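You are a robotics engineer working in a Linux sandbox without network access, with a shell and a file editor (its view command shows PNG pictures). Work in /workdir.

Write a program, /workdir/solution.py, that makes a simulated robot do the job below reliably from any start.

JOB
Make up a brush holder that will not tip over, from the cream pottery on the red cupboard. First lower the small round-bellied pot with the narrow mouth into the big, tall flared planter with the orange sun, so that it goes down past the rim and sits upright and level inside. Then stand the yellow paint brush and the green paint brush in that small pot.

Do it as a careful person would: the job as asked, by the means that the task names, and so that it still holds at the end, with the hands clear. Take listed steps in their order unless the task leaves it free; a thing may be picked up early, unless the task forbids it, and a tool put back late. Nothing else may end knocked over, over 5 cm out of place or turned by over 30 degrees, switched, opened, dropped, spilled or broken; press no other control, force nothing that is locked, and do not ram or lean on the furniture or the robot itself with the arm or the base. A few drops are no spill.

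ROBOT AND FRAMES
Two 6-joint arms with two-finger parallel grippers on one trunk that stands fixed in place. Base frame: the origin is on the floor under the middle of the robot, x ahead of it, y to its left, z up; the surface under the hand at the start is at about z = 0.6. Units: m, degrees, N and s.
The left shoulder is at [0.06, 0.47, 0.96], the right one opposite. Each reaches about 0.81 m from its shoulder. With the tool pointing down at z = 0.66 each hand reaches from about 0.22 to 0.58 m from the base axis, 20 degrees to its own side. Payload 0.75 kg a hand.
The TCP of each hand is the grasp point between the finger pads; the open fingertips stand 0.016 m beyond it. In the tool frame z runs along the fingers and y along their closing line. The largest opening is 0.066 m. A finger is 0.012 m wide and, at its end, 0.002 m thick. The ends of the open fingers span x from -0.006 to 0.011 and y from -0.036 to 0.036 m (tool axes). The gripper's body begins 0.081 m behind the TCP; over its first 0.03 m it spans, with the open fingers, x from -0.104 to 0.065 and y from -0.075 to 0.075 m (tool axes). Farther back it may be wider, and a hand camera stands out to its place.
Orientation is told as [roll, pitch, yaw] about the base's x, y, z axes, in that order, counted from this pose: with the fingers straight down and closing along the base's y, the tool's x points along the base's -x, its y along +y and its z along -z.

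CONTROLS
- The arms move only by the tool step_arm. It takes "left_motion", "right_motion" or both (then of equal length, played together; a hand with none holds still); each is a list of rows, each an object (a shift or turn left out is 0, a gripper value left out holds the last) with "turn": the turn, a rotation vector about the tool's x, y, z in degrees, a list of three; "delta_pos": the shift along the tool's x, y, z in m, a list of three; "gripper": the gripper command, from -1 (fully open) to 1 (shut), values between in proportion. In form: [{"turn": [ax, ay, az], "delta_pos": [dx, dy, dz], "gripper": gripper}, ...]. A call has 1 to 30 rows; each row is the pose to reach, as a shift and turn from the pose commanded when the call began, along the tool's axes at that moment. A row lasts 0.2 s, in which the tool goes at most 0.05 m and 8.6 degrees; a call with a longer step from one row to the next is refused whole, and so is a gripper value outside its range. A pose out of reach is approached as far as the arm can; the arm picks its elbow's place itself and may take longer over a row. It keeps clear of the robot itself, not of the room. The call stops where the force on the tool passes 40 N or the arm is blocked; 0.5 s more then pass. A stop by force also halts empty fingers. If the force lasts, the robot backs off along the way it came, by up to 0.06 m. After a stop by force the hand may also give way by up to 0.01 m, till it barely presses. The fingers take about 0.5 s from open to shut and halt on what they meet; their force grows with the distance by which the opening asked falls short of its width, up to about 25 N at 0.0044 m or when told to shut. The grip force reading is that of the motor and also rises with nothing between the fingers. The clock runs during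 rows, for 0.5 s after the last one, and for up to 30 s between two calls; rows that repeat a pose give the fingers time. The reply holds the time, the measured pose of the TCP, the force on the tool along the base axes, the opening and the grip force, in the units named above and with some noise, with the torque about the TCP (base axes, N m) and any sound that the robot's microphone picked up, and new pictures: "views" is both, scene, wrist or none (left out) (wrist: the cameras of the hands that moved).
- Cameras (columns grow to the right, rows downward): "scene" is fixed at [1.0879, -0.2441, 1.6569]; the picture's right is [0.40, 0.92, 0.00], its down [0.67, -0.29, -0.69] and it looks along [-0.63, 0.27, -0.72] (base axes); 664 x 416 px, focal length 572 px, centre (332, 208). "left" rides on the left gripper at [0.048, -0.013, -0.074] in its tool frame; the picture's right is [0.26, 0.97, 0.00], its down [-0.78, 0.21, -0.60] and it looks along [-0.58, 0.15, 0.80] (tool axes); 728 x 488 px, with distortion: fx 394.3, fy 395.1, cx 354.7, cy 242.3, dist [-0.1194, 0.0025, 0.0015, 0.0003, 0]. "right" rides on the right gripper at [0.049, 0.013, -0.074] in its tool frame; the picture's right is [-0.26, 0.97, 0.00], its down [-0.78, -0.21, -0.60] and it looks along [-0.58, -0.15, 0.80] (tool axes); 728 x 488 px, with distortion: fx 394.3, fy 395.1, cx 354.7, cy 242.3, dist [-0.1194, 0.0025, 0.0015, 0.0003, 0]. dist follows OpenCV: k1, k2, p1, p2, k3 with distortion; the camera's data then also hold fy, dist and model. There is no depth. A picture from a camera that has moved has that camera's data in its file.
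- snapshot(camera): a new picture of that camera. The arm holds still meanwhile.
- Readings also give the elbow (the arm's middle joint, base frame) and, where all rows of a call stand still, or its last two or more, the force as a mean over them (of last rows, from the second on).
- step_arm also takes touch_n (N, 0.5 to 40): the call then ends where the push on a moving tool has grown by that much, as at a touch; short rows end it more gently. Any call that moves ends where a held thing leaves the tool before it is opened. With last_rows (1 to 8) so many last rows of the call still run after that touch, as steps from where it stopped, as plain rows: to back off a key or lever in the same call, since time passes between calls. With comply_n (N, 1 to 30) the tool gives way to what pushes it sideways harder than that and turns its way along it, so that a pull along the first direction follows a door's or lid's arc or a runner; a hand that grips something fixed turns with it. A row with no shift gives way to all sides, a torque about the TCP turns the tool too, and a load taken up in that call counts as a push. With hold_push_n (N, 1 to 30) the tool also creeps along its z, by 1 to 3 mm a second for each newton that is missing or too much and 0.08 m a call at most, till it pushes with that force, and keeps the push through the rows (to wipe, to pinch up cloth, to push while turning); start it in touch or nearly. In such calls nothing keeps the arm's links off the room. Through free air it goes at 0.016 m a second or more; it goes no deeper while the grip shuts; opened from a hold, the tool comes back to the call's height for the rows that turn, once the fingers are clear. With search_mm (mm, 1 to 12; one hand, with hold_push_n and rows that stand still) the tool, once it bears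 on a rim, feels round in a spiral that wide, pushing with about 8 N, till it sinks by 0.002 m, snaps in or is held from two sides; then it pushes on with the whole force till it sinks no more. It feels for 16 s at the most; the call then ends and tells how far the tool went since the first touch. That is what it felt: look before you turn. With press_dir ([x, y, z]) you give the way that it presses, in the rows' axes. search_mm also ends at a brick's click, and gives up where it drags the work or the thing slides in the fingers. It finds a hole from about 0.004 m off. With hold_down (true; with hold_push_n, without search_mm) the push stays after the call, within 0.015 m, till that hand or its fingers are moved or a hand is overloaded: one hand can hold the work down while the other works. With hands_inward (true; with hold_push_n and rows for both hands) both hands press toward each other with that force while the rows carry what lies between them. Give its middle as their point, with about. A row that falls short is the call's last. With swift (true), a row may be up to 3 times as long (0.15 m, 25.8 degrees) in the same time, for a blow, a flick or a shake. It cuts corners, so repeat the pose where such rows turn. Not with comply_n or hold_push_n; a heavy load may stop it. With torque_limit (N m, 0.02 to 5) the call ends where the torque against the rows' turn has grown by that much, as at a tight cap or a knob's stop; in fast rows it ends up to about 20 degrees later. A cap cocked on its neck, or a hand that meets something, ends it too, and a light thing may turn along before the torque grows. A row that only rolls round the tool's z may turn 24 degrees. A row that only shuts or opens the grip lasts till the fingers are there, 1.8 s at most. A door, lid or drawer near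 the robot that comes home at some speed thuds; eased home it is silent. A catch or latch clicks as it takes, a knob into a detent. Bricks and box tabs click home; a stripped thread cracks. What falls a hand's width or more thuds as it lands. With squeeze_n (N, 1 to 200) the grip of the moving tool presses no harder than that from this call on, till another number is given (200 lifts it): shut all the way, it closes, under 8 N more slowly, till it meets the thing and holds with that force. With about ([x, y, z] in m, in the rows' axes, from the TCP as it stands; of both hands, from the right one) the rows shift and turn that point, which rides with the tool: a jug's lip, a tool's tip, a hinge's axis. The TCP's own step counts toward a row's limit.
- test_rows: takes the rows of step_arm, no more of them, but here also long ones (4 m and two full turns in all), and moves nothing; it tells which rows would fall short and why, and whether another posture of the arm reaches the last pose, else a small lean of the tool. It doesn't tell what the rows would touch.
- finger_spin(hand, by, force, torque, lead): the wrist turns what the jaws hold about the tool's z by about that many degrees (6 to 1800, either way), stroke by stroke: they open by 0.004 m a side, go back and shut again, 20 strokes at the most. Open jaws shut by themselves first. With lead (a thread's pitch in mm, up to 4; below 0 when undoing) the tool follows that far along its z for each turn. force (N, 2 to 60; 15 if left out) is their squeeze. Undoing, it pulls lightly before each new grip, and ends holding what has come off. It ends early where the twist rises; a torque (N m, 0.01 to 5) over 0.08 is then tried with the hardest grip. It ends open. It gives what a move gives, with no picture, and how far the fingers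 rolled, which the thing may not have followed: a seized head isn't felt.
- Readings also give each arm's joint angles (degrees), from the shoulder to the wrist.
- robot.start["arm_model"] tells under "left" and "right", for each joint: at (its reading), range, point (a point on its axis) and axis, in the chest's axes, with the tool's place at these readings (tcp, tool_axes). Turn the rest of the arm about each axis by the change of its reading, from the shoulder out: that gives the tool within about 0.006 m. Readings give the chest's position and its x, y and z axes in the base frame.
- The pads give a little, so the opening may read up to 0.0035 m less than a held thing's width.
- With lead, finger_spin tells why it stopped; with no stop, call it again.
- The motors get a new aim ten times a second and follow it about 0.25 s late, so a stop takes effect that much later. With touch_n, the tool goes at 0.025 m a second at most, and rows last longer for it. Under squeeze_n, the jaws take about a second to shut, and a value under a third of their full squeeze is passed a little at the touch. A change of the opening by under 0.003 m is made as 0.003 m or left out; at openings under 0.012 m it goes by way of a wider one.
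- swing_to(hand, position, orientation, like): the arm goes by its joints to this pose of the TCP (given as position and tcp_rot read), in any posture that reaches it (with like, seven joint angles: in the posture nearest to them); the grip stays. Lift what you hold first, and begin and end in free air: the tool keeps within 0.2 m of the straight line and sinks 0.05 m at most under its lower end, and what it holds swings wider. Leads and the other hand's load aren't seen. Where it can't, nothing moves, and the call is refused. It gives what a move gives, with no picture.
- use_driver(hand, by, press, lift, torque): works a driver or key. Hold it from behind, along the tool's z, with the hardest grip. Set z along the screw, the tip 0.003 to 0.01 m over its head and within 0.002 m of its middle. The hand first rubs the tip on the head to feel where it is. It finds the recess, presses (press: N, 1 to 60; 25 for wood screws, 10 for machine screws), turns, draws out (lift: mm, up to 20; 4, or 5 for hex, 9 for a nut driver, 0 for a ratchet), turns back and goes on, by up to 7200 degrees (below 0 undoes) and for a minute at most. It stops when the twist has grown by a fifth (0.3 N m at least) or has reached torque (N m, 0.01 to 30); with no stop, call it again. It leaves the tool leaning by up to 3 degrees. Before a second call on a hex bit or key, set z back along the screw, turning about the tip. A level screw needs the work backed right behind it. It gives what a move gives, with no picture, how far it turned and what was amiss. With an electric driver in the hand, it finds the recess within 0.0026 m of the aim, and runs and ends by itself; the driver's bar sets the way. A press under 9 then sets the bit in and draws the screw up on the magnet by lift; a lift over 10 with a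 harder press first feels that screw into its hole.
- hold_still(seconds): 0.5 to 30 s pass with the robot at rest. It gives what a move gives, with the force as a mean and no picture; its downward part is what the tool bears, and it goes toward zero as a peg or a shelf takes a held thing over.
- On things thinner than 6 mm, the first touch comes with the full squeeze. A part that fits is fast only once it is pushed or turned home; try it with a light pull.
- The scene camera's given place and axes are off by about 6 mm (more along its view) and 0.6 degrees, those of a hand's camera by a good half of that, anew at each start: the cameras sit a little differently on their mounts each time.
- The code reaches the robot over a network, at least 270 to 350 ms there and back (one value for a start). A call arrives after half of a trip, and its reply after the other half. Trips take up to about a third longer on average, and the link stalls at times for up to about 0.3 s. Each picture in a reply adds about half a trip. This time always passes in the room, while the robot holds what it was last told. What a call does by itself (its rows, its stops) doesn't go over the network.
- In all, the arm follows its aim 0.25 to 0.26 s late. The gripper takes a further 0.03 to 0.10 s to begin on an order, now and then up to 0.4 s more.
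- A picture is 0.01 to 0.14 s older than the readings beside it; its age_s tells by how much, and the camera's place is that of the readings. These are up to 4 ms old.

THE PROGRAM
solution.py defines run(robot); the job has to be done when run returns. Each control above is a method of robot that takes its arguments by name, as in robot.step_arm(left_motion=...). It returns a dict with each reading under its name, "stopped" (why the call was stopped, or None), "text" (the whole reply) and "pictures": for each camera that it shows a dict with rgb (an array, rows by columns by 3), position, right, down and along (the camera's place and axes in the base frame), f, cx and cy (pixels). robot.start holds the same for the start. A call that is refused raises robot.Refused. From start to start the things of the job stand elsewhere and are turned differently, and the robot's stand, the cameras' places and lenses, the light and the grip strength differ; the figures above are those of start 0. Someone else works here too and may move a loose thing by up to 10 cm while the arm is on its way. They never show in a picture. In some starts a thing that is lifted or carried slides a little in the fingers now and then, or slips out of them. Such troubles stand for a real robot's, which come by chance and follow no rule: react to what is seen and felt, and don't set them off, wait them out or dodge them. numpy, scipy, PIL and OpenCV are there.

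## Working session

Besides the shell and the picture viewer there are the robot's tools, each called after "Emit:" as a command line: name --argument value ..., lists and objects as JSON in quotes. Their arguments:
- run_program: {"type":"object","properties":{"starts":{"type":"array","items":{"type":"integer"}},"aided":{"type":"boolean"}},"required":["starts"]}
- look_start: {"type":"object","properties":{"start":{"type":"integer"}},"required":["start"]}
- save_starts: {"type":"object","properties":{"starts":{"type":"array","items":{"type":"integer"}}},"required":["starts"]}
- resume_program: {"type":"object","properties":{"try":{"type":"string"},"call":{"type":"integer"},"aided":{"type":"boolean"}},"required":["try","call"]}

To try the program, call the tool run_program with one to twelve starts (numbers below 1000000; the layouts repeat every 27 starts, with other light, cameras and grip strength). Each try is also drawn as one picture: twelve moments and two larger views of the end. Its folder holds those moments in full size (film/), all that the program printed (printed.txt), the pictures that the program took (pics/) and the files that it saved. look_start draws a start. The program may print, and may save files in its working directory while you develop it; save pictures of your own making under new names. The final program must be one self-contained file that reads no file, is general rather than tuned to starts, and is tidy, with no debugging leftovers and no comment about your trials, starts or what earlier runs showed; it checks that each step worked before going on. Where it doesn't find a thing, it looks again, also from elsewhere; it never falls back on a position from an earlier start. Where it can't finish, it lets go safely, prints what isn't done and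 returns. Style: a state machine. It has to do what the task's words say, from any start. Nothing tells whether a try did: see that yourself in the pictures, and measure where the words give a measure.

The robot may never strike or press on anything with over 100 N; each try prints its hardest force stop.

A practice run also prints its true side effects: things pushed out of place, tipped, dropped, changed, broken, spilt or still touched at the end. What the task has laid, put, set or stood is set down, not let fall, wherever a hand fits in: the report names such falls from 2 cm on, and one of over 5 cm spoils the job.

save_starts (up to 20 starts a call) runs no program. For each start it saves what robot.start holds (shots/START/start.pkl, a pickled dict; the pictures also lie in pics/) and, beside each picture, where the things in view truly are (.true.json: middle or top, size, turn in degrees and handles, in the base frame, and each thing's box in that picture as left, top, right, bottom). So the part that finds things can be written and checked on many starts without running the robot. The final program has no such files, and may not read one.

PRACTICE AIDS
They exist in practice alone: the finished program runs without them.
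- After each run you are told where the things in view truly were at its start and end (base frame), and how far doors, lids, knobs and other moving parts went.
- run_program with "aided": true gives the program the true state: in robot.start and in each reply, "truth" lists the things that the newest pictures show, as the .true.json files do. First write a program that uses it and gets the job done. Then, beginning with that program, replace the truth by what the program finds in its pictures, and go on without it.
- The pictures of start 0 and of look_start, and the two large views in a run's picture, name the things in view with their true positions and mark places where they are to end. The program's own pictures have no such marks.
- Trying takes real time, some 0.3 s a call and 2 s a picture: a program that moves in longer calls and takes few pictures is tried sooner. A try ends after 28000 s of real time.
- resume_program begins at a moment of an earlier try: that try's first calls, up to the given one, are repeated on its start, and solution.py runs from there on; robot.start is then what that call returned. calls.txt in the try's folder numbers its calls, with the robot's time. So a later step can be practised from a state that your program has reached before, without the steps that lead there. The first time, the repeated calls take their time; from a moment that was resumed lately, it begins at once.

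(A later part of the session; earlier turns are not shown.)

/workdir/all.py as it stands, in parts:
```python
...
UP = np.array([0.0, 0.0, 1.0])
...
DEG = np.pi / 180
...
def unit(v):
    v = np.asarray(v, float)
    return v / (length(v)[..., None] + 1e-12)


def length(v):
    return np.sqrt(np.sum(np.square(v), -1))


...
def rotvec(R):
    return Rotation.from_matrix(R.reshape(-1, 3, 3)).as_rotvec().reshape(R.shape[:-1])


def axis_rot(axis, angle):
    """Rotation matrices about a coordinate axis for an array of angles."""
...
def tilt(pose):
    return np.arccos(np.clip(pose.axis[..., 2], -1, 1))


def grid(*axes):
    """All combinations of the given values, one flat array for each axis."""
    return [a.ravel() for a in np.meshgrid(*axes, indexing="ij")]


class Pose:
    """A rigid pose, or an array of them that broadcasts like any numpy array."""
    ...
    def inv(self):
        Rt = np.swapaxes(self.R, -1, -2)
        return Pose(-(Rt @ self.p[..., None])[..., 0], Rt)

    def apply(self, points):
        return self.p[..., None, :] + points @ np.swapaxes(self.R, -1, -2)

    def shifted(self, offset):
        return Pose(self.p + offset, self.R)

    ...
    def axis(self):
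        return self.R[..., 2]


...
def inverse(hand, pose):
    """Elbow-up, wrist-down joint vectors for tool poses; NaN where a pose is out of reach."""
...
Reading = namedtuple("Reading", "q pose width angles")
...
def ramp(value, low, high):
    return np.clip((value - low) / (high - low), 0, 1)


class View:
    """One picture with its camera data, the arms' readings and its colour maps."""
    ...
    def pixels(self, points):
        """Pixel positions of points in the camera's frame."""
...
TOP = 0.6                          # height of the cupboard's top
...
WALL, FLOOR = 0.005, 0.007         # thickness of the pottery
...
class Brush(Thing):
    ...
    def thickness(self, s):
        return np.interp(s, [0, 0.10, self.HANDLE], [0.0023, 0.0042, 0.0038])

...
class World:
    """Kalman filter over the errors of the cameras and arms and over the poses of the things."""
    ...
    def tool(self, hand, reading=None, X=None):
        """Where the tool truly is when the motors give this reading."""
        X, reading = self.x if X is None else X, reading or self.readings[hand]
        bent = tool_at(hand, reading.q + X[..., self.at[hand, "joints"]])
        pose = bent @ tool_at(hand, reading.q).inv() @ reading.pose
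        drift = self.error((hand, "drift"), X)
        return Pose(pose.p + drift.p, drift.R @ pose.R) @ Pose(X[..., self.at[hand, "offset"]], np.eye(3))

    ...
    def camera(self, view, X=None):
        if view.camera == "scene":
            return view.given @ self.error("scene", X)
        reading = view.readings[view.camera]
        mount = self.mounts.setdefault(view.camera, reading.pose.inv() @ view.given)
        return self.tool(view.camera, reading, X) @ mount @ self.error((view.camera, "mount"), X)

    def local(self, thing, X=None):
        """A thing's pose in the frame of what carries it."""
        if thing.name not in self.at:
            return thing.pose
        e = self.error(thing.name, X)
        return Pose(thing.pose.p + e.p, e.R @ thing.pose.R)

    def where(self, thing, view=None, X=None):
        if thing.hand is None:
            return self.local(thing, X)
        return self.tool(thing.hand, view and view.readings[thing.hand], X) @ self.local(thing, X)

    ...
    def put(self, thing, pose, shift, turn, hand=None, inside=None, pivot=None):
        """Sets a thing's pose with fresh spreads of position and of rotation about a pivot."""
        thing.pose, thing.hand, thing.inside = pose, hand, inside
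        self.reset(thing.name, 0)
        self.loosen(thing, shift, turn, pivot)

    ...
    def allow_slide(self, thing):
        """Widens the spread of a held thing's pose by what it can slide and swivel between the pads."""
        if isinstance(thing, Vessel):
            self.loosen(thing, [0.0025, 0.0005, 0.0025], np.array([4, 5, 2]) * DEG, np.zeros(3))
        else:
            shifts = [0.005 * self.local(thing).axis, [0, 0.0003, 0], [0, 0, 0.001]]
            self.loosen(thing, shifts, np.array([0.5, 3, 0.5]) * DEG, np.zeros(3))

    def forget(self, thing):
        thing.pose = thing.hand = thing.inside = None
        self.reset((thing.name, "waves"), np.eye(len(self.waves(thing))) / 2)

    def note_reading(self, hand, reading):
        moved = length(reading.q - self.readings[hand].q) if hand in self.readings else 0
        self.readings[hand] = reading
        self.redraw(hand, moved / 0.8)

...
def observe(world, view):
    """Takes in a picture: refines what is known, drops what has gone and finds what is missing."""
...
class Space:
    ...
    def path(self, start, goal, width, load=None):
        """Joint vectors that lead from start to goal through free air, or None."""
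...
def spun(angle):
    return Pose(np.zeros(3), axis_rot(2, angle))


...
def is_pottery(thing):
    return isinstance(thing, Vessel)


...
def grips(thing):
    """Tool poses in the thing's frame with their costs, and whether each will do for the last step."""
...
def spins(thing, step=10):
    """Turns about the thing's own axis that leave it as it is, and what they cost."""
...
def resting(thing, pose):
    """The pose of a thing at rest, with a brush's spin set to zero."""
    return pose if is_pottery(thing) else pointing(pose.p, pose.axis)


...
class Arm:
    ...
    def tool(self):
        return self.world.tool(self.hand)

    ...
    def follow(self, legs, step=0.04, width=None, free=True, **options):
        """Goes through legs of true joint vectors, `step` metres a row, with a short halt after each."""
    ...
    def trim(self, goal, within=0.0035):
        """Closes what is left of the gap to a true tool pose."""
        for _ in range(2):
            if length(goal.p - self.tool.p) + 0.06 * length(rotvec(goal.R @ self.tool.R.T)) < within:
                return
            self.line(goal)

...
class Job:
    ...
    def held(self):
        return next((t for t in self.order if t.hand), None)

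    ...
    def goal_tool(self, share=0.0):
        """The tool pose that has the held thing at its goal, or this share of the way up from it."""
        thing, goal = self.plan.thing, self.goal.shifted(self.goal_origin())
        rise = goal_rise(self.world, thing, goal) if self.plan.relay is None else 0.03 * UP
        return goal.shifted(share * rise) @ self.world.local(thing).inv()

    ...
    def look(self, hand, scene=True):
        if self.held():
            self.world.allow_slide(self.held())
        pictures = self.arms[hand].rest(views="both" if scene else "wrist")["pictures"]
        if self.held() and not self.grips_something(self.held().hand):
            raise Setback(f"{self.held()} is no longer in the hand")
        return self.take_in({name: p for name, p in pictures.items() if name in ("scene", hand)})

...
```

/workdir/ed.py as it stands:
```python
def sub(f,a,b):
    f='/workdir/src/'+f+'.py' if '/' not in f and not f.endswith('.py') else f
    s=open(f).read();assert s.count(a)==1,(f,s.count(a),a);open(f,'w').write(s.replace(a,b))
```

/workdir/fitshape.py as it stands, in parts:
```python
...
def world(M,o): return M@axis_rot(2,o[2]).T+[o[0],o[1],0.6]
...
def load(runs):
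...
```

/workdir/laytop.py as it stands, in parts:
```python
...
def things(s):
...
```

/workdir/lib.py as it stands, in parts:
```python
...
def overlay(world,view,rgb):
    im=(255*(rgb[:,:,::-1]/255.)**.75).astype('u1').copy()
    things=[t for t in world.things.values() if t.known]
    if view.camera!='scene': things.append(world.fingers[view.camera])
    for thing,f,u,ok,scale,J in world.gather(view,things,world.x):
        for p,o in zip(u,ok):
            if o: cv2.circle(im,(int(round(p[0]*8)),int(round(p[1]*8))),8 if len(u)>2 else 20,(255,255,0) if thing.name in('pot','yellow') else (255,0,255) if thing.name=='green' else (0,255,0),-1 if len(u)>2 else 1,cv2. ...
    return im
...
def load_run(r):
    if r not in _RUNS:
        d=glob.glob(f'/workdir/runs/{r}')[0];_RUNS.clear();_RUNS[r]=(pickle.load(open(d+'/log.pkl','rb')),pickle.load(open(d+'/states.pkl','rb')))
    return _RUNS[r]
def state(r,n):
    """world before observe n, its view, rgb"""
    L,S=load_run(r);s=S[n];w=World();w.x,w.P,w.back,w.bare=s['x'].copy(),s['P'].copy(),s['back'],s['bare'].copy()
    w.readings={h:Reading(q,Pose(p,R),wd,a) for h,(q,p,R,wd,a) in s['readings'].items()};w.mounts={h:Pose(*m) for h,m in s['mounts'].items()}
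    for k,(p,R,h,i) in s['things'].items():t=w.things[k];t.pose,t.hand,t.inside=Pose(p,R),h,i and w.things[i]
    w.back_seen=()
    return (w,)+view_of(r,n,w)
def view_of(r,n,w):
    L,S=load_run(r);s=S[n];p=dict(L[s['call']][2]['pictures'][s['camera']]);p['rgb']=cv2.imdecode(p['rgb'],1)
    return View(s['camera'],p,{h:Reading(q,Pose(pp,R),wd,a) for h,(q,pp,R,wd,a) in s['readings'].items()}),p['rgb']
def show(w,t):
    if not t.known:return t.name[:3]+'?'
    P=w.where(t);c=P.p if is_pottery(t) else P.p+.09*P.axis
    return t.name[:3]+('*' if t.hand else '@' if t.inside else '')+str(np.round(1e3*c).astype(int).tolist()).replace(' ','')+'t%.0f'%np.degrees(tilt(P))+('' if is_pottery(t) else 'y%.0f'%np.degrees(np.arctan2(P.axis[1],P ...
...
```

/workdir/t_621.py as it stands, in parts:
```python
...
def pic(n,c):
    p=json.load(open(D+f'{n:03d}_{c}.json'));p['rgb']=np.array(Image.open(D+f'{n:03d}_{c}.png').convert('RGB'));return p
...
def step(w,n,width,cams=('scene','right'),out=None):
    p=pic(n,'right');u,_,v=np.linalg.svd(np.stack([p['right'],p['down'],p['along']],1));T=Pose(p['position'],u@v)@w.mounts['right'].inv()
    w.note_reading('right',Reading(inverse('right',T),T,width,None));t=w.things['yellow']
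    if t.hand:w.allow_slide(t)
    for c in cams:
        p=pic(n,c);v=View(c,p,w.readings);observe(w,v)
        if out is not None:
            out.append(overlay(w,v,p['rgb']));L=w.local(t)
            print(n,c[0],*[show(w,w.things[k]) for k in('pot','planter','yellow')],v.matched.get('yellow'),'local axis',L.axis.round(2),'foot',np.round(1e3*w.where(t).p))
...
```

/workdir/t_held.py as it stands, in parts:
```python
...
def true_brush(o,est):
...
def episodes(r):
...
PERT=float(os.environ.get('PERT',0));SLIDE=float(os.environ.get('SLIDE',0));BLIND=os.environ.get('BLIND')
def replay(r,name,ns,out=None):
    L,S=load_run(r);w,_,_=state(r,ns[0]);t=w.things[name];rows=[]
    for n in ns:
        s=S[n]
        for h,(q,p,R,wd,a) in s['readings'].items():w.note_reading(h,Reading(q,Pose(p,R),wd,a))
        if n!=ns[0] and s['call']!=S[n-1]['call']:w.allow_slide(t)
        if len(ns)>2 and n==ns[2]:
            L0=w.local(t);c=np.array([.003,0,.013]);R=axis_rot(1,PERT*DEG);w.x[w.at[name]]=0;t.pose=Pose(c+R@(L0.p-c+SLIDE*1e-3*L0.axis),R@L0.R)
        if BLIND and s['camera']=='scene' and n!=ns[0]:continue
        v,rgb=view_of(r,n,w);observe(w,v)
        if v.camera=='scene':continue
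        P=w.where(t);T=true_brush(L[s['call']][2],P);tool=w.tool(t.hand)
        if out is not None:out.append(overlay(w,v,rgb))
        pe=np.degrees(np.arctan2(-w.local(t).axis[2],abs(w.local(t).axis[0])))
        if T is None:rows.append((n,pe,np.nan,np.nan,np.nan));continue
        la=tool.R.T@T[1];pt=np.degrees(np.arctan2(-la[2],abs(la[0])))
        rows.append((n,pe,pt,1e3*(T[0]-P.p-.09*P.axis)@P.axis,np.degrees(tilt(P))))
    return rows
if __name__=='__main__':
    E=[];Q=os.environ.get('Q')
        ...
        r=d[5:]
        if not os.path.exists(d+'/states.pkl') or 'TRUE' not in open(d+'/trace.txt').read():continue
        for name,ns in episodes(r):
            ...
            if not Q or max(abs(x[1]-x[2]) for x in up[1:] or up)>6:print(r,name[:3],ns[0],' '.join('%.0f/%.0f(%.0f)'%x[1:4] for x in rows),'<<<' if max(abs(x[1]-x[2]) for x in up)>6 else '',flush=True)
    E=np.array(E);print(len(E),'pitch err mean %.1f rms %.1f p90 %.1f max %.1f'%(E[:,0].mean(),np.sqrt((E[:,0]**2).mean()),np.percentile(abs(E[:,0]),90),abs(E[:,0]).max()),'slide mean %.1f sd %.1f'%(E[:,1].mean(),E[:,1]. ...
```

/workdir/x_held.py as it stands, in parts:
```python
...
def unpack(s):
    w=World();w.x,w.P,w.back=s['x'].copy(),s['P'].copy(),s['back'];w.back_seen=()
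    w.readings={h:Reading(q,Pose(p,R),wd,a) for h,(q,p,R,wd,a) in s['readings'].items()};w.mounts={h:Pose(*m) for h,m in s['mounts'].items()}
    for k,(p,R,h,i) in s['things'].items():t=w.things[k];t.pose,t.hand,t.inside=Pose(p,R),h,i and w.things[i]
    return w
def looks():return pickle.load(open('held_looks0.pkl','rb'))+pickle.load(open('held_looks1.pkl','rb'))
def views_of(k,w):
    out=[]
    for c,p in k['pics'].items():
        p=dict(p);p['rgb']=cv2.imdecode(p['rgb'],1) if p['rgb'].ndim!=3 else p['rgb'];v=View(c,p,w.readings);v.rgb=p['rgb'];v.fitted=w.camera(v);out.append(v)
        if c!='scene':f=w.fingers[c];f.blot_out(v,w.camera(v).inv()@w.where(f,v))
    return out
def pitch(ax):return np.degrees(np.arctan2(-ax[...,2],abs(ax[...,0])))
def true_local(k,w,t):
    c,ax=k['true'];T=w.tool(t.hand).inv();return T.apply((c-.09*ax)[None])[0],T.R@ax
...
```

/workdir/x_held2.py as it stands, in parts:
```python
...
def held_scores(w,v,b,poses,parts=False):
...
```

View /workdir/t.png

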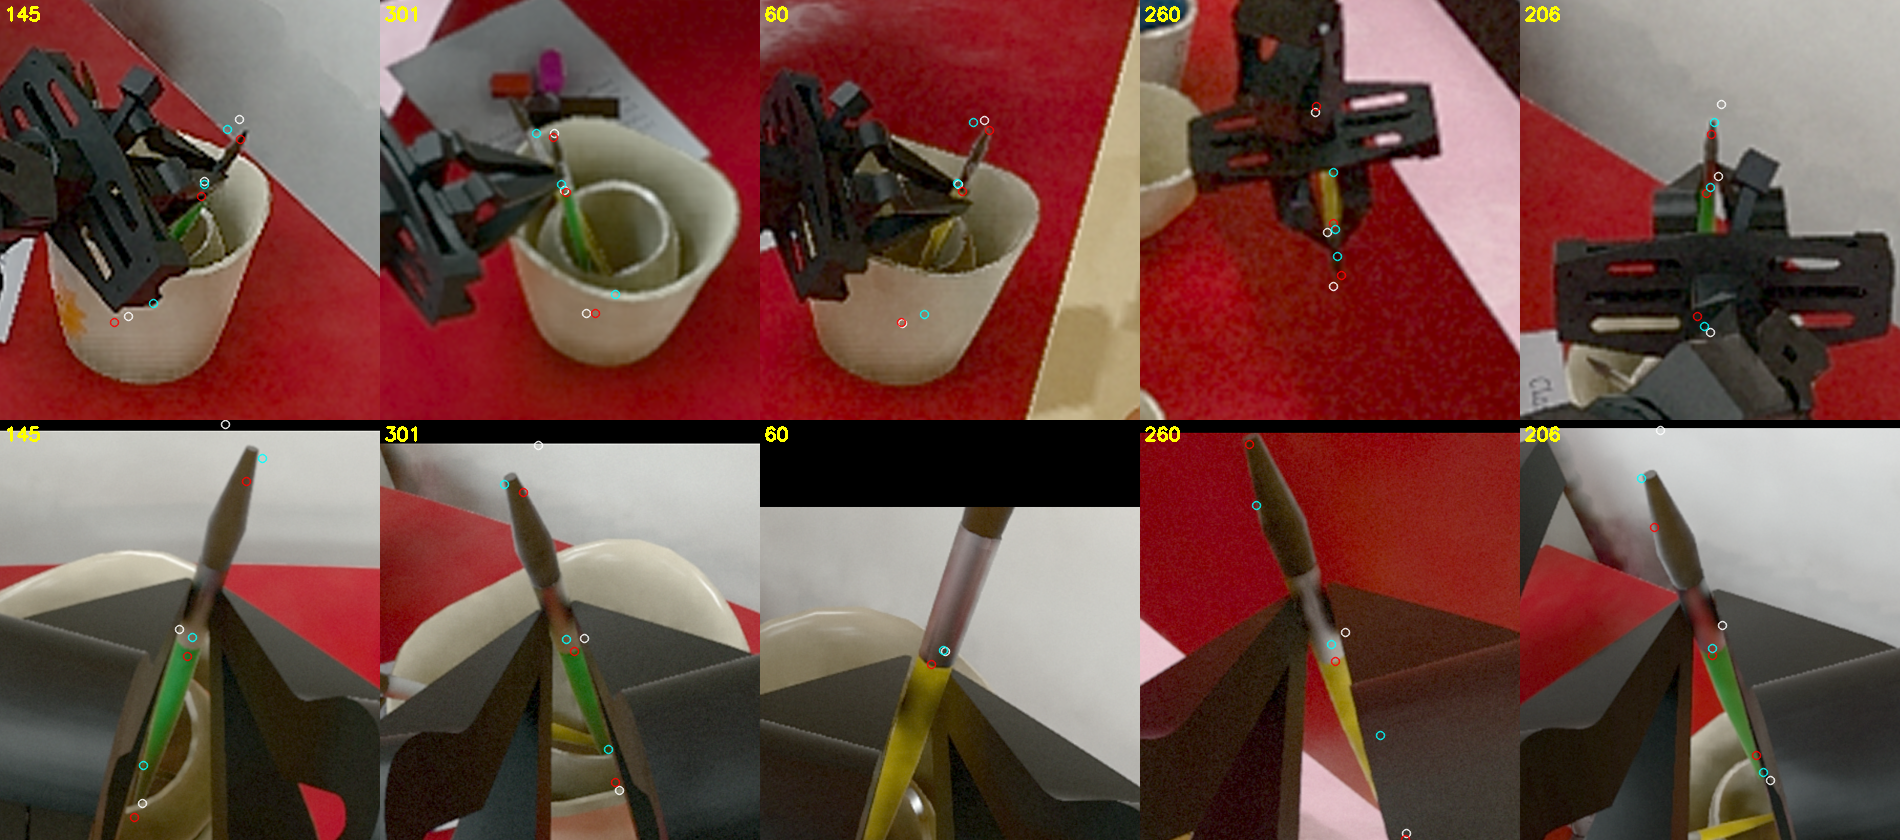

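```bash
cd /workdir && cat ed.py; python3 - <<'E'
from ed import sub
sub('e_find','''def is_misread(world, view, brush):''','''def held_scores(world, view, brush, poses):
    """How well a picture shows the handle of a held brush, its two ends and, from close by, the bristles' point."""
    window = np.array([-7, -4, -2.5, -1, 1, 2.5, 4, 7]) / 1000
    s = np.r_[brush.STATIONS, window, brush.HANDLE + window, brush.LENGTH + window, np.linspace(0.158, 0.17, 4)]
    seen, radii = world.camera(view).inv() @ poses, brush.thickness(s)
    to_camera = (seen.R @ unit(seen.inv().p * [1, 1, 0])[..., None])[:, None, :, 0]
    ahead = seen.apply(s[:, None] * UP) + (radii * (np.abs(s - brush.HANDLE) < 0.02))[:, None] * to_camera
    u, scale = view.pixels(ahead), view.f[0] / np.maximum(ahead[..., 2], 0.03)
    at, aside = view.across(u, unit(u[:, 15:16] - u[:, :1])[..., ::-1] * [1, -1]), 2 + (1.7 * radii + 0.001) * scale
    core = np.max([at(brush.name, k * scale) for k in (-0.001, 0, 0.001)], 0)
    handle = ramp(core - np.maximum(at(brush.name, aside), at(brush.name, -aside)), 0.015, 0.08) * ramp(core, 0.35, 0.5)
    foot = handle[:, 16:24] @ np.sign(window) / 8 * (1 - at("dark", 0)[:, 16:20].max(1))
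    scores = 1.5 * handle[:, :16].mean(1) + foot - handle[:, 24:32] @ np.sign(window) / 8
    if view.camera != brush.hand:
        return scores
    darkest = np.min([at("shade", k * scale) for k in (-0.001, 0, 0.001)], 0)
    bristles = ramp(np.minimum(at("shade", aside), at("shade", -aside)) - darkest, 0.5, 1.5)
    return scores + 0.3 * bristles[:, 40:].mean(1) - bristles[:, 32:40] @ np.sign(window) / 8


def follow_swivel(world, views, brush):
    """Finds a held brush anew if it has swivelled between the pads farther than the filter can follow."""
    pose = world.local(brush)
    turn, slide, across = grid(np.arange(-30, 31, 2) * DEG, np.arange(-9, 10) * 0.002, np.arange(-5, 6) * 0.002)
    R, station = axis_rot(1, np.arctan2(pose.axis[0], pose.axis[2]) + turn), (PINCH - pose.p) @ pose.axis + slide
    poses = Pose(PINCH + across[:, None] * R[..., 0] - station[:, None] * R[..., 2], R)
    scores = sum(held_scores(world, view, brush, world.tool(brush.hand) @ poses) for view in views)
    scores -= 0.1 * (turn / (15 * DEG)) ** 2 + 0.04 * (slide / 0.01) ** 2 + 0.04 * (across / 0.006) ** 2
    DEBUG.append((scores.max() - scores[np.abs(turn) < 5 * DEG].max(), turn[scores.argmax()] / DEG, scores.max()))
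    if scores.max() > scores[np.abs(turn) < 5 * DEG].max() + 0.2:
        world.put(brush, poses[scores.argmax()], [0.002, 0.0005, 0.002], np.array([1, 2, 1]) * DEG, brush.hand,
                  pivot=PINCH)


DEBUG = []


def is_misread(world, view, brush):''')
sub('c_things','''np.interp(s, [0, 0.10, self.HANDLE], [0.0023, 0.0042, 0.0038])''','''np.interp(s, [0, 0.10, self.HANDLE], [0.0023, 0.0042, 0.0038])''')
E
grep -n "TIP_CORNERS\|0.003, 0, 0.013\|^POT_LOOSE\|^FULL_OPEN\|^WALL\|^TOP" src/*.py | head; grep -n "thickness" src/*.py | cut -c1-90
```

```text
def sub(f,a,b):
    f='/workdir/src/'+f+'.py' if '/' not in f and not f.endswith('.py') else f
    s=open(f).read();assert s.count(a)==1,(f,s.count(a),a);open(f,'w').write(s.replace(a,b))
src/a_kin.py:24:FULL_OPEN = 0.066
src/c_things.py:5:TOP = 0.6                          # height of the cupboard's top
src/c_things.py:6:TOP_DEPTH = 0.40
src/c_things.py:8:WALL_GAP = 0.145                   # from the back edge to the wall
src/c_things.py:10:WALL, FLOOR = 0.005, 0.007         # thickness of the pottery
src/g_plan.py:7:TIP_CORNERS = np.array([[0.0076, 0, 0.0175], [-0.0021, 0, 0.0168]])
src/g_plan.py:53:    depth = (TIP_CORNERS @ np.swapaxes(R, 1, 2))[..., 0]
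src/c_things.py:10:WALL, FLOOR = 0.005, 0.007         # thickness of the pottery
src/c_things.py:171:    def thickness(self, s):
src/c_things.py:185:            half = self.thickness(self.STATIONS)[:, None] * scale
src/d_world.py:243:                    ok &= in_front | (view.at("from fingers", u) > 3 + 
src/e_find.py:218:    core, aside = at(brush.name, 0), 2 + 1.7 * brush.thickness(s) * view
src/e_find.py:293:    seen, radii = world.camera(view).inv() @ poses, brush.thickness(s)
```

```bash
cd /workdir && python3 - <<'E'
from ed import sub
sub('c_things','''WALL, FLOOR = 0.005, 0.007         # thickness of the pottery
''','''WALL, FLOOR = 0.005, 0.007         # thickness of the pottery
PINCH = np.array([0.003, 0, 0.013])    # where the fingertips hold a brush, in the tool frame
''')
sub('i_job','''        for view in views:
            observe(self.world, view)
            if view.camera''','''        if self.held() in self.brushes and self.world.where(self.held()).p[2] > TOP + self.pot.height:
            follow_swivel(self.world, views, self.held())
        for view in views:
            observe(self.world, view)
            if view.camera''')
E
cat > t_swivel.py <<'E'
"""replays held-brush episodes look by look with follow_swivel; PERT/SLIDE falsify the estimate before the first hanging look"""
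from t_held import *
OFF=os.environ.get('OFF')
def replay2(r,name,ns,out=None):
    L,S=load_run(r);w,_,_=state(r,ns[0]);t=w.things[name];rows=[];calls={};done=False
    for n in ns:calls.setdefault(S[n]['call'],[]).append(n)
    for call,group in calls.items():
        for h,(q,p,R,wd,a) in S[group[0]]['readings'].items():w.note_reading(h,Reading(q,Pose(p,R),wd,a))
        if group[0]!=ns[0]:w.allow_slide(t)
        V=[view_of(r,n,w) for n in group if not(BLIND and S[n]['camera']=='scene' and group[0]!=ns[0])];hang=w.where(t).p[2]>TOP+.082;DEBUG.clear()
        if hang and not done:
            L0=w.local(t);R=axis_rot(1,PERT*DEG);w.x[w.at[name]]=0;t.pose=Pose(PINCH+R@(L0.p-PINCH+SLIDE*1e-3*L0.axis),R@L0.R);done=True
        if hang and not OFF:follow_swivel(w,[v for v,_ in V],t)
        for v,rgb in V:
            observe(w,v)
            if out is not None:out.append(overlay(w,v,rgb))
        P=w.where(t);T=true_brush(L[call][2],P);tool=w.tool(t.hand);pe=np.degrees(np.arctan2(-w.local(t).axis[2],abs(w.local(t).axis[0])))
        if T is None:pt=fe=np.nan
        else:la=tool.R.T@T[1];pt=np.degrees(np.arctan2(-la[2],abs(la[0])));fe=1e3*length((T[0]-.09*T[1]-P.p)[:2])
        rows.append((group[-1],pe,pt,fe,hang,*(DEBUG[0] if DEBUG else (0,0,0))))
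    return rows
if __name__=='__main__':
    E=[];trig=0;pats=sys.argv[1:]
    for d in sorted(sum((glob.glob('runs/'+p) for p in pats),[])):
        r=d[5:]
        if not os.path.exists(d+'/states.pkl'):continue
        try:
            if len(load_run(r)[1][0]['x'])!=len(World().x):continue
        except Exception:continue
        for name,ns in episodes(r):
            try:rows=replay2(r,name,ns)
            except Exception as e:print(r,name,'ERR',repr(e)[:60]);continue
            up=[x for x in rows if x[4]]
            if not up:continue
            E+=[(x[1]-x[2],x[3],x[5]) for x in up]
            bad=max(abs(x[1]-x[2]) for x in up)>6
            if bad or not PERT and max(x[5] for x in up)>.1:print(r,name[:3],' '.join('v%d:%.0f/%.0f(%.0f)'%x[:4]+('[%.2f %+.0f %.1f]'%x[5:] if x[4] else '') for x in rows),'<<<'*bool(bad),flush=True)
    E=np.array(E);n=len(E);trig=(E[:,2]>.2).sum();E=E[np.isfinite(E[:,0])]
    print(n,'looks, triggers',trig,*(('pitch err mean %.1f rms %.1f p90 %.1f max %.1f'%(E[:,0].mean(),np.sqrt((E[:,0]**2).mean()),np.percentile(abs(E[:,0]),90),abs(E[:,0]).max()),'foot err p50 %.1f p90 %.1f max %.1f'%tuple(np.percentile(E[:,1],[50,90,100]))) if len(E) else ()))
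E
cat > sb.sh <<'E'
#!/bin/sh
export OMP_NUM_THREADS=1 OPENBLAS_NUM_THREADS=1
R="013* 014* 023* 024* 047* 049* 054* $1"; set -f
(python3 t_swivel.py $R > s1.txt 2>&1; PERT=16 SLIDE=8 python3 t_swivel.py $R > s3.txt 2>&1) &
(sleep 2; PERT=-16 SLIDE=-8 python3 t_swivel.py $R > s2.txt 2>&1; BLIND=1 PERT=16 python3 t_swivel.py $R > s4.txt 2>&1); wait
for i in 1 2 3 4; do echo "s$i: $(grep -c '<<<' s$i.txt) bad; $(tail -1 s$i.txt)"; done
E
chmod +x sb.sh; time ./sb.sh; cat s1.txt
```

```text
s1: 1 bad; 114 looks, triggers 3 pitch err mean -0.5 rms 1.9 p90 2.6 max 9.2 foot err p50 6.2 p90 11.8 max 22.1
s2: 4 bad; 114 looks, triggers 53 pitch err mean -2.0 rms 3.4 p90 4.2 max 16.2 foot err p50 7.5 p90 14.4 max 40.0
s3: 3 bad; 114 looks, triggers 49 pitch err mean -0.3 rms 3.8 p90 3.6 max 22.7 foot err p50 7.5 p90 13.6 max 48.9
s4: 29 bad; 114 looks, triggers 33 pitch err mean 6.0 rms 9.6 p90 14.7 max 22.1 foot err p50 12.6 p90 38.0 max 49.7
023_start53 gre v91:-2/4(7) v93:5/5(4)[0.36 +8 5.0] v95:5/7(3)[0.00 +0 5.4] v97:5/7(3)[0.00 -2 5.3] v99:5/8(7) 
024_start54 gre v76:28/26(4) v78:29/21(15)[0.00 +0 3.6] v80:28/23(11)[0.00 -2 3.7] v82:31/22(22)[0.00 -4 3.4] v84:31/34(16) v85:31/26(14) <<<
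047_start614 gre v59:7/7(4) v61:18/16(5)[0.82 +12 4.3] v63:18/20(8)[0.00 +0 4.7] v65:18/19(9)[0.00 +2 4.3] v67:17/19(10) 
049_start474 gre v52:25/25(11) v54:35/33(4)[0.16 +12 1.8] v56:35/33(5)[0.00 -4 1.9] v58:36/33(5)[0.00 +0 2.1] v60:37/33(9) 
054_start702 yel v37:26/26(5) v39:45/44(3)[0.79 +20 2.3] v41:45/44(5)[0.00 +0 2.5] 
114 looks, triggers 3 pitch err mean -0.5 rms 1.9 p90 2.6 max 9.2 foot err p50 6.2 p90 11.8 max 22.1
real	3m19.455s
user	5m54.750s
sys	0m12.606s
```

```bash
cd /workdir && cat s2.txt s3.txt; head -12 s4.txt | cut -c1-170
cat > t_702.py <<'E'
import t_621
from t_621 import *
t_621.D='runs/052_start702/pics/'
def step(w,n,width,cams,name='green',out=None):
    p=pic(n,'right');u,_,v=np.linalg.svd(np.stack([p['right'],p['down'],p['along']],1));T=Pose(p['position'],u@v)@w.mounts['right'].inv()
    w.note_reading('right',Reading(inverse('right',T),T,width,None));t=w.things[name]
    if t.hand:w.allow_slide(t)
    V=[View(c,pic(n,c),w.readings) for c in cams];DEBUG.clear()
    if t.hand and w.where(t).p[2]>TOP+.082:follow_swivel(w,V,t)
    for v in V:observe(w,v)
    print(n,*[show(w,w.things[k]) for k in('pot','planter',name)],'pitch %.0f'%np.degrees(np.arcsin(-w.local(t).axis[2])),np.round(DEBUG,2))
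w,_,_=state('054_start702',71);t=w.things['green'];w.forget(t);w.forget(w.things['yellow']);B=('scene','right')
step(w,105,.032,B);step(w,111,.032,('right',))
G=grips(t)[0];A=spins(t)[0];c=resting(t,w.where(t))@spun(A)[None]@G[:,None];T=w.tool('right')
d=length(c.p-T.p)/.01+length(c.R-T.R).sum(-1)/.2;g,s=np.unravel_index(d.argmin(),d.shape)
w.put(t,G[g].inv().shifted((T.inv()@c[g,s]).p*[1,0,1]),[.001]*3,np.array([1,4,1])*DEG,'right',pivot=np.zeros(3))
for n in(117,121,123):step(w,n,.0069,B)
print('truth at 123: [385,207,801] t16 y-77')
E
python3 t_702.py
```

```text
014_start34 gre v55:23/15(6) v57:7/17(32)[0.04 +12 1.6] v59:10/17(24)[0.01 +14 1.5] v61:11/17(22) <<<
047_start612 gre v60:4/4(3) v62:-3/6(23)[0.07 +8 2.0] v64:5/6(5)[0.25 +8 2.5] v66:5/6(7) <<<
047_start621 yel v28:25/25(8) v30:9/25(40)[0.19 +18 2.2] v32:9/25(39)[0.07 +20 2.5] v34:9/24(37) <<<
049_start474 yel v24:5/4(8) v26:3/7(14)[0.89 +14 3.1] v28:2/8(18)[0.01 +6 3.0] v30:2/7(17) <<<
114 looks, triggers 53 pitch err mean -2.0 rms 3.4 p90 4.2 max 16.2 foot err p50 7.5 p90 14.4 max 40.0
014_start34 gre v55:23/15(6) v57:40/17(49)[0.05 -14 1.6] v59:40/17(49)[0.01 -8 1.5] v61:39/17(47) <<<
023_start40 yel v27:16/16(5) v29:25/19(17)[0.15 -10 3.0] v31:19/18(4) v32:19/18(3) <<<
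024_start54 gre v76:28/26(4) v78:28/21(10)[0.39 -16 3.5] v80:27/23(9)[0.00 +0 3.7] v82:28/22(13)[0.00 -4 3.6] v84:28/34(11) v85:28/26(10) <<<
114 looks, triggers 49 pitch err mean -0.3 rms 3.8 p90 3.6 max 22.7 foot err p50 7.5 p90 13.6 max 48.9
013_start27 gre v123:3/5(7) v125:20/7(26)[0.00 +4 1.7] v127:20/8(25)[0.00 +2 1.6] v129:20/7(26) <<<
014_start27 yel v58:15/16(5) v60:32/18(30)[0.00 +4 1.6] v62:32/18(30)[0.00 +0 1.7] v64:32/18(31) <<<
014_start34 gre v55:23/15(6) v57:40/17(49)[0.03 -14 1.6] v59:39/17(50)[0.00 -6 1.5] v61:40/17(50) <<<
023_start40 yel v27:16/16(5) v29:32/19(40)[0.00 -4 2.9] v31:32/18(4) v32:32/18(4) <<<
023_start40 yel v67:35/35(6) v69:41/34(13)[1.02 -10 3.0] v71:39/34(8)[0.00 +0 3.1] v73:38/34(5) <<<
023_start53 gre v91:-2/4(7) v93:15/5(25)[0.00 -2 3.0] v95:5/7(3)[0.26 -10 3.1] v97:5/7(2)[0.00 -2 3.1] v99:6/8(6) <<<
024_start48 yel v54:15/15(3) v56:32/18(30)[0.07 -10 2.0] v58:31/17(30)[0.17 -8 2.0] v60:31/17(29) <<<
024_start48 gre v80:5/4(9) v82:22/6(33)[0.12 -18 2.0] v84:22/6(33)[0.17 -20 2.0] v86:22/-2(36) <<<
024_start55 gre v85:23/23(2) v87:39/24(31)[0.20 -8 2.2] v89:39/24(31)[0.12 -8 2.2] v91:39/25(32) <<<
024_start56 yel v35:7/9(10) v37:23/10(34)[0.05 -18 3.0] v39:5/9(12)[0.31 -18 3.1] v41:5/9(13) <<<
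047_start612 yel v36:15/15(3) v38:31/17(39)[0.00 -2 1.6] v40:31/17(38)[0.00 -2 1.6] v42:31/17(38) <<<
047_start612 gre v60:4/4(3) v62:21/6(37)[0.10 -24 1.8] v64:21/6(37)[0.11 -26 1.7] v66:21/-2(36) <<<
105 pot@[348,178,607]t3 pla[346,183,600]t0 gre[420,-28,604]t90y-60 pitch -0 []
111 pot@[348,178,608]t3 pla[346,183,600]t0 gre[420,-28,604]t90y-60 pitch -0 []
117 pot@[348,178,608]t3 pla[346,183,600]t0 gre*[417,-24,637]t87y-60 pitch 18 []
121 pot@[348,178,607]t3 pla[346,183,600]t0 gre*[376,208,832]t19y-73 pitch 39 [[ 1.41 22.    2.21]]
123 pot@[348,178,607]t3 pla[346,183,600]t0 gre*[381,208,794]t20y-75 pitch 41 [[0.   0.   2.21]]
truth at 123: [385,207,801] t16 y-77
```

```bash
cd /workdir && python3 - <<'E'
from ed import sub
sub('i_job','''    # looking and going places
''','''    def aims_amiss(self, planned, share):
        """Whether the last look has moved the tool pose for this share of the way up far from the planned one."""
        now = self.goal_tool(share)
        return length(now.p - planned.p) > 0.02 or length(rotvec(now.R @ planned.R.T)) > 6 * DEG

    # looking and going places
''')
sub('i_job','''        above = self.goal_tool(1)
        if length(above.p - planned.p) > 0.02 or length(rotvec(above.R @ planned.R.T)) > 6 * DEG:
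            return self.carry
        self.arms[hand].trim(above, 0.005)
''','''        if self.aims_amiss(planned, 1):
            return self.carry
        self.arms[hand].trim(self.goal_tool(1), 0.005)
''')
sub('i_job','''            self.look(hand)
        bears_on_it =''','''            self.look(hand)
            if not is_pottery(thing) and self.aims_amiss(halfway, 0.7):
                return self.lift
        bears_on_it =''')
E
export OMP_NUM_THREADS=1 OPENBLAS_NUM_THREADS=1; set -f
(python3 t_swivel.py 025* 030* 033* 044* > u1.txt 2>&1 &  python3 t_swivel.py 026* 032* 041* 045* > u2.txt 2>&1; wait); cat u1.txt u2.txt | sed 's/\/nan(nan)//g' | cut -c1-170
```

```text
025_start302 gre v68:16 v70:24[0.60 +8 4.4] v72:24[0.00 +0 4.3] v74:24[0.00 +0 4.2] v76:25 
025_start304 yel v36:18 v38:30[0.81 +12 4.0] v40:30[0.00 +2 4.0] v42:30[0.00 +2 4.0] v44:30 
025_start306 gre v39:12 v41:5[0.45 -8 4.2] v43:6[0.00 +0 4.2] v45:7 
030_start326 gre v52:6 v54:16[1.61 +10 4.9] v56:16[0.00 -2 5.3] v58:17 
030_start327 gre v63:15 v65:21[0.44 +6 5.2] v67:21[0.00 +0 5.2] v69:21 
033_start352 yel v24:-4 v26:-4[0.00 -2 2.0] v28:-8[0.34 -10 1.9] v30:-8 
033_start359 gre v79:19 v81:25[0.32 +6 4.8] v83:25[0.00 +0 4.9] v85:26 
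044_start448 gre v41:9 v43:15[0.14 +8 3.6] v45:16[0.00 -2 3.7] v47:15 
044_start452 yel v44:25 v46:30[0.17 +6 4.3] v48:30[0.00 +2 4.3] v50:30 
190 looks, triggers 7
026_start317 yel v43:26 v45:37[0.75 +12 5.0] v47:37[0.00 -2 5.0] v49:37[0.00 -2 5.1] v51:36 
026_start317 gre v71:15 v73:21[0.09 +16 2.9] v75:24[0.37 +10 3.0] v77:21 
026_start317 gre v96:15 v98:5[0.00 +4 3.2] v100:18[0.40 +14 2.7] v102:18 
026_start320 gre v58:10 v60:15[0.44 +6 4.9] v62:15[0.00 +0 4.8] v64:15 
032_start352 gre v26:-4 v28:-14[0.27 -10 1.9] v30:-14[0.00 +0 1.9] v32:-14 
032_start357 yel v37:15 v39:15[0.01 +8 2.1] v41:15[0.05 +8 2.1] v43:25 v45:25[0.00 +0 2.1] v47:15[0.50 -10 3.4] v49:14[0.05 -14 2.2] v51:14 
041_start602 gre v90:21 v92:16[0.48 -6 4.0] v94:15[0.00 -2 3.9] v96:15 
045_start453 gre v48:25 v50:36[0.24 +12 1.7] v52:39[0.00 +0 1.9] v54:39 
045_start525 gre v81:26 v83:42[1.67 +16 3.2] v85:42[0.00 +2 3.2] v87:43[0.00 +2 3.0] v89:42 
185 looks, triggers 9
```

```bash
cd /workdir && cat > t_swv.py <<'E'
from t_swivel import *
cols=[]
for a in sys.argv[1:]:
    r,n=a.split(':');n=int(n);L,S=load_run(r);ns=[m for m in range(len(S)) if S[m]['call']==S[n]['call']]
    w,_,_=state(r,ns[0]);t=next(t for t in w.things.values() if t.hand);V=[view_of(r,m,w) for m in ns];A=w.where(t);DEBUG.clear()
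    follow_swivel(w,[v for v,_ in V],t);B=w.where(t);col=[];print(a,np.round(DEBUG,2))
    for v,rgb in V:
        im=(255*(rgb[:,:,::-1]/255.)**.6).astype('u1');s=np.array([0,.129,.18])[:,None]*UP
        U=[v.pixels(w.camera(v).inv().apply(P.apply(s))) for P in(A,B)]
        c=np.mean(U,(0,1));z=3 if v.camera=='scene' else .85;M=np.array([[z,0,150-z*c[0]],[0,z,190-z*c[1]]]);im=cv2.warpAffine(im,M,(300,380),flags=cv2.INTER_CUBIC)
        for u,cc in zip(U,((0,0,255),(255,255,0))):
            for p in u*z+M[:,2]:cv2.circle(im,tuple(int(round(x)) for x in p),4,cc,1,cv2.LINE_AA)
        cv2.putText(im,a,(4,20),0,.5,(0,255,255),1);col.append(im)
    cols.append(np.vstack(col+[0*col[0]]*(2-len(col))))
cv2.imwrite('t.png',np.hstack(cols))
E
python3 t_swv.py 033_start352:28 032_start352:28 045_start453:50 026_start317:75 026_start317:100 032_start357:47
```

```text
033_start352:28 [[ 0.19 -8.    1.85]]
032_start352:28 [[  0.27 -10.     1.9 ]]
045_start453:50 [[ 0.25 12.    1.68]]
026_start317:75 [[ 0.48 10.    3.15]]
026_start317:100 [[0.   0.   2.77]]
032_start357:47 [[ 0.56 -8.    3.55]]
```

View /workdir/t.png

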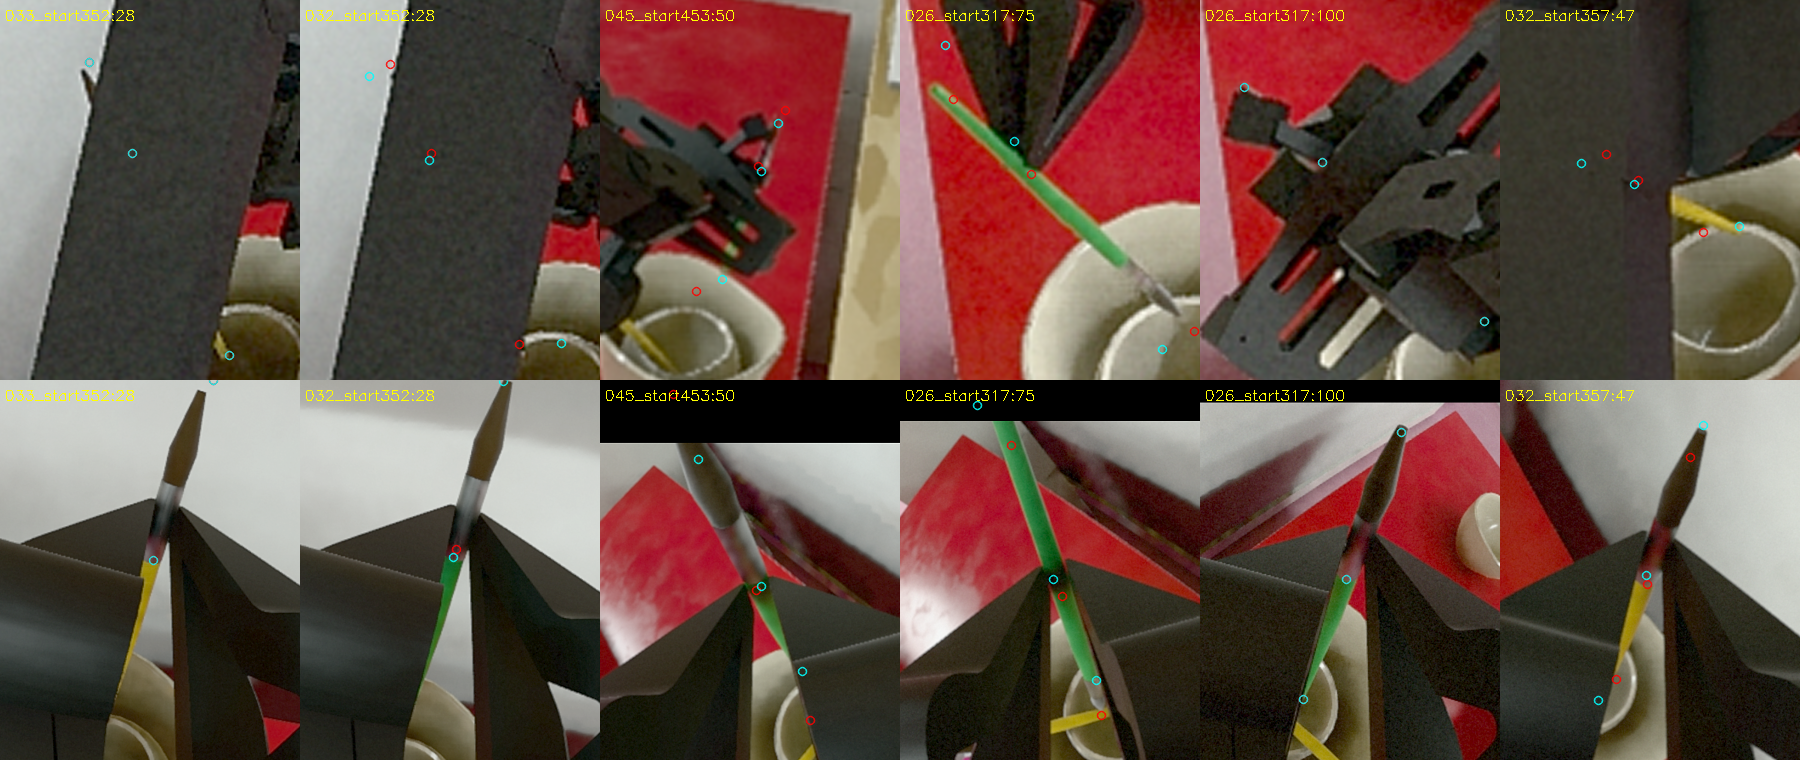

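```bash
cd /workdir && cat > mk_hang.py <<'E'
"""stores hanging looks (state before the look, pictures, truth if any) from dev runs"""
from t_held import *
from x_held import unpack
def pack(w):return dict(x=w.x.copy(),P=w.P.astype('f8'),back=w.back,readings={h:(r.q,r.pose.p,r.pose.R,r.width,r.angles) for h,r in w.readings.items()},mounts={h:(m.p,m.R) for h,m in w.mounts.items()},things={n:(t.pose.p,t.pose.R,t.hand,t.inside and t.inside.name) for n,t in w.things.items() if t.known})
part=int(sys.argv[1]);looks=[]
for d in sorted(sum((glob.glob('runs/'+p+'*') for p in '013 014 023 024 047 049 054 025 030 033 044 032 041 045'.split()),[]))[part::2]:
    r=d[5:]
    try:
        L,S=load_run(r)
        if len(S[0]['x'])!=len(World().x):continue
    except Exception:continue
    for name,ns in episodes(r):
        calls={};first=True
        for n in ns:calls.setdefault(S[n]['call'],[]).append(n)
        for call,g in calls.items():
            w,_,_=state(r,g[0]);t=w.things[name]
            if w.where(t).p[2]<TOP+.082 or tilt(w.where(t))>1:continue
            looks.append(dict(run=r,n=g[-1],name=name,before=pack(w),pics={S[n]['camera']:L[call][2]['pictures'][S[n]['camera']] for n in g},true=true_brush(L[call][2],w.where(t))))
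pickle.dump(looks,open(f'/tmp/hang{part}.pkl','wb'));print(len(looks))
E
cat > x_h5.py <<'E'
from x_held import *
turn,slide,across=grid(np.arange(-30,31,2)*DEG,np.arange(-9,10)*.002,np.arange(-5,6)*.002)
def parts(world,view,brush,poses):
    window=np.array([-7,-4,-2.5,-1,1,2.5,4,7])/1000;N=28
    s=np.r_[np.linspace(.002,.127,N),window,brush.HANDLE+window,brush.LENGTH+window,np.linspace(.158,.17,4)]
    seen,radii=world.camera(view).inv()@poses,brush.thickness(s)
    to_camera=(seen.R@unit(seen.inv().p*[1,1,0])[...,None])[:,None,:,0]
    ahead=seen.apply(s[:,None]*UP)+(radii*(np.abs(s-brush.HANDLE)<.02))[:,None]*to_camera
    u,scale=view.pixels(ahead),view.f[0]/np.maximum(ahead[...,2],.03)
    at,aside=view.across(u,unit(u[:,N-1:N]-u[:,:1])[...,::-1]*[1,-1]),2+(1.7*radii+.001)*scale
    core=np.max([at(brush.name,k*scale) for k in(-.001,0,.001)],0)
    handle=ramp(core-np.maximum(at(brush.name,aside),at(brush.name,-aside)),.015,.08)*ramp(core,.35,.5)
    sg=np.sign(window)/4
    foot=handle[:,N:N+8]@sg*(1-at('dark',0)[:,N:N+4].max(1));neck=-handle[:,N+8:N+16]@sg
    step=length(np.gradient(u[:,:N],axis=1));step=step/step.sum(1).mean()
    darkest=np.min([at('shade',k*scale) for k in(-.001,0,.001)],0)
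    bright=ramp(darkest,8.5,10)*(1-ramp(core,.3,.45))
    br=ramp(np.minimum(at('shade',aside),at('shade',-aside))-darkest,.5,1.5)*(view.camera==brush.hand)
    return np.stack([handle[:,:N].mean(1),(handle[:,:N]*step).sum(1),(bright[:,:N]*step).sum(1),foot,neck,-br[:,N+16:N+24]@sg,br[:,N+24:].mean(1)],1)
if __name__=='__main__':
    part=int(sys.argv[1]);out=[]
    for k in pickle.load(open(f'/tmp/hang{part}.pkl','rb')):
        w=unpack(k['before']);t=w.things[k['name']];V=views_of(k,w);pose=w.local(t)
        R,st=axis_rot(1,np.arctan2(pose.axis[0],pose.axis[2])+turn),(PINCH-pose.p)@pose.axis+slide
        poses=Pose(PINCH+across[:,None]*R[...,0]-st[:,None]*R[...,2],R)
        out.append(dict(run=k['run'],n=k['n'],sc={v.camera[0]=='s':parts(w,v,t,w.tool(t.hand)@poses).astype('f2') for v in V},ep=pitch(pose.axis),tp=np.nan if k['true'] is None else pitch(true_local(k,w,t)[1])))
    pickle.dump(out,open(f'/tmp/hp{part}.pkl','wb'))
E
export OMP_NUM_THREADS=1 OPENBLAS_NUM_THREADS=1; (python3 mk_hang.py 0; python3 x_h5.py 0) & (python3 mk_hang.py 1; python3 x_h5.py 1); wait
cat > x_h6.py <<'E'
from x_h5 import *
O=pickle.load(open('/tmp/hp0.pkl','rb'))+pickle.load(open('/tmp/hp1.pkl','rb'));T=turn/DEG
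def decide(sc,t0,s0,pen,thr):
    s=sc-pen[0]*((T-t0)/15)**2-pen[1]*((slide-s0)/.01)**2-pen[2]*(across/.006)**2
    g=s.max()-s[np.abs(T-t0)<5].max();return (T[s.argmax()] if g>thr else t0),g
def bench(W,Ws=None,pen=(.1,.04,.04),thr=.2,show=False):
    W=np.array(W);Ws=W if Ws is None else np.array(Ws);res={k:[] for k in('0','p','b','b0')};trig=[]
    for o in O:
        wr=o['sc'][False].astype('f4')@W;both=wr+(o['sc'][True].astype('f4')@Ws if True in o['sc'] else 0);d=o['tp']-o['ep']
        t,g=decide(both,0,0,pen,thr)
        if t:trig.append('%s:%d %d%+d(%.2f)%s'%(o['run'][:3]+o['run'][9:],o['n'],o['ep'],t,g,'' if np.isnan(d) else 'T%+d'%d))
        if np.isnan(d):continue
        res['0'].append(t-d);res['b0'].append(decide(wr,0,0,pen,thr)[0]-d)
        if abs(d)<6:
            for t0,s0 in((16,.008),(-16,-.008),(16,-.008),(-16,.008)):res['p'].append(decide(both,t0,s0,pen,thr)[0]-d);res['b'].append(decide(wr,t0,s0,pen,thr)[0]-d)
    print(W,Ws if Ws is not W else '',pen,thr,'trig',len(trig),*['%s bad %.1f%%'%(k,100*np.mean(np.abs(v)>7)) for k,v in res.items()])
    if show:print('   ','; '.join(trig))
if __name__=='__main__':
    print(len(O));bench([1.5,0,0,.5,.5,.5,.3],show=True);bench([0,1.5,0,.5,.5,.5,.3]);bench([0,1.5,-1.5,.5,.5,.5,.3],show=True);bench([0,1.5,-1.5,.5,.5,.5,.3],[0,3,-3,.5,.5,0,0]);bench([0,1.5,-1.5,.5,1,1,.3],[0,3,-3,.5,.5,0,0]);bench([0,3,-3,1,1,1,.3],[0,3,-3,1,.5,0,0])
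E
python3 x_h6.py
```

```text
216
215
431
[1.5 0.  0.  0.5 0.5 0.5 0.3]  (0.1, 0.04, 0.04) 0.2 trig 18 0 bad 0.0% p bad 4.0% b bad 38.8% b0 bad 3.5%
    02455:41 9+6(0.27)T+3; 025302:70 15+8(0.55); 025304:38 18+12(0.85); 025306:41 11-8(0.63); 032352:28 -4-10(0.21); 032352:30 -4-10(0.24); 033359:81 20+6(0.26); 02353:93 -1+8(0.43)T+7; 032355:34 16+8(0.22); 032357:47 23-8(0.58); 041602:92 21-6(0.22); 044452:46 22+10(0.38); 045453:50 24+12(0.27); 045453:52 30+8(0.24); 045525:83 25+16(1.62); 047614:61 5+12(0.93)T+11; 054702:39 25+20(0.89)T+18; 054702:41 28+16(0.93)T+15
[0.  1.5 0.  0.5 0.5 0.5 0.3]  (0.1, 0.04, 0.04) 0.2 trig 18 0 bad 0.9% p bad 7.5% b bad 45.1% b0 bad 8.0%
[ 0.   1.5 -1.5  0.5  0.5  0.5  0.3]  (0.1, 0.04, 0.04) 0.2 trig 19 0 bad 0.9% p bad 5.8% b bad 44.4% b0 bad 8.0%
    025302:70 15+8(0.63); 025304:38 18+12(0.96); 025306:41 11-8(0.82); 032352:28 -4-12(0.28); 032352:30 -4-10(0.30); 033352:28 -4-14(0.39); 047621:30 26-16(0.26)T-1; 02353:93 -1+8(0.46)T+7; 032355:28 24-12(0.20); 032357:47 23-8(0.77); 032357:49 19-20(0.63); 041602:92 21-6(0.27); 044452:46 22+10(0.41); 045453:50 24+12(0.23); 045453:52 30+6(0.22); 045525:83 25+16(1.82); 047614:61 5+12(0.95)T+11; 054702:39 25+20(0.50)T+18; 054702:41 28+16(0.69)T+15
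[ 0.   1.5 -1.5  0.5  0.5  0.5  0.3] [ 0.   3.  -3.   0.5  0.5  0.   0. ] (0.1, 0.04, 0.04) 0.2 trig 22 0 bad 0.9% p bad 5.1% b bad 44.4% b0 bad 8.0%
[ 0.   1.5 -1.5  0.5  1.   1.   0.3] [ 0.   3.  -3.   0.5  0.5  0.   0. ] (0.1, 0.04, 0.04) 0.2 trig 22 0 bad 1.8% p bad 4.9% b bad 37.6% b0 bad 9.7%
[ 0.   3.  -3.   1.   1.   1.   0.3] [ 0.   3.  -3.   1.   0.5  0.   0. ] (0.1, 0.04, 0.04) 0.2 trig 25 0 bad 1.8% p bad 4.9% b bad 35.0% b0 bad 15.0%
```

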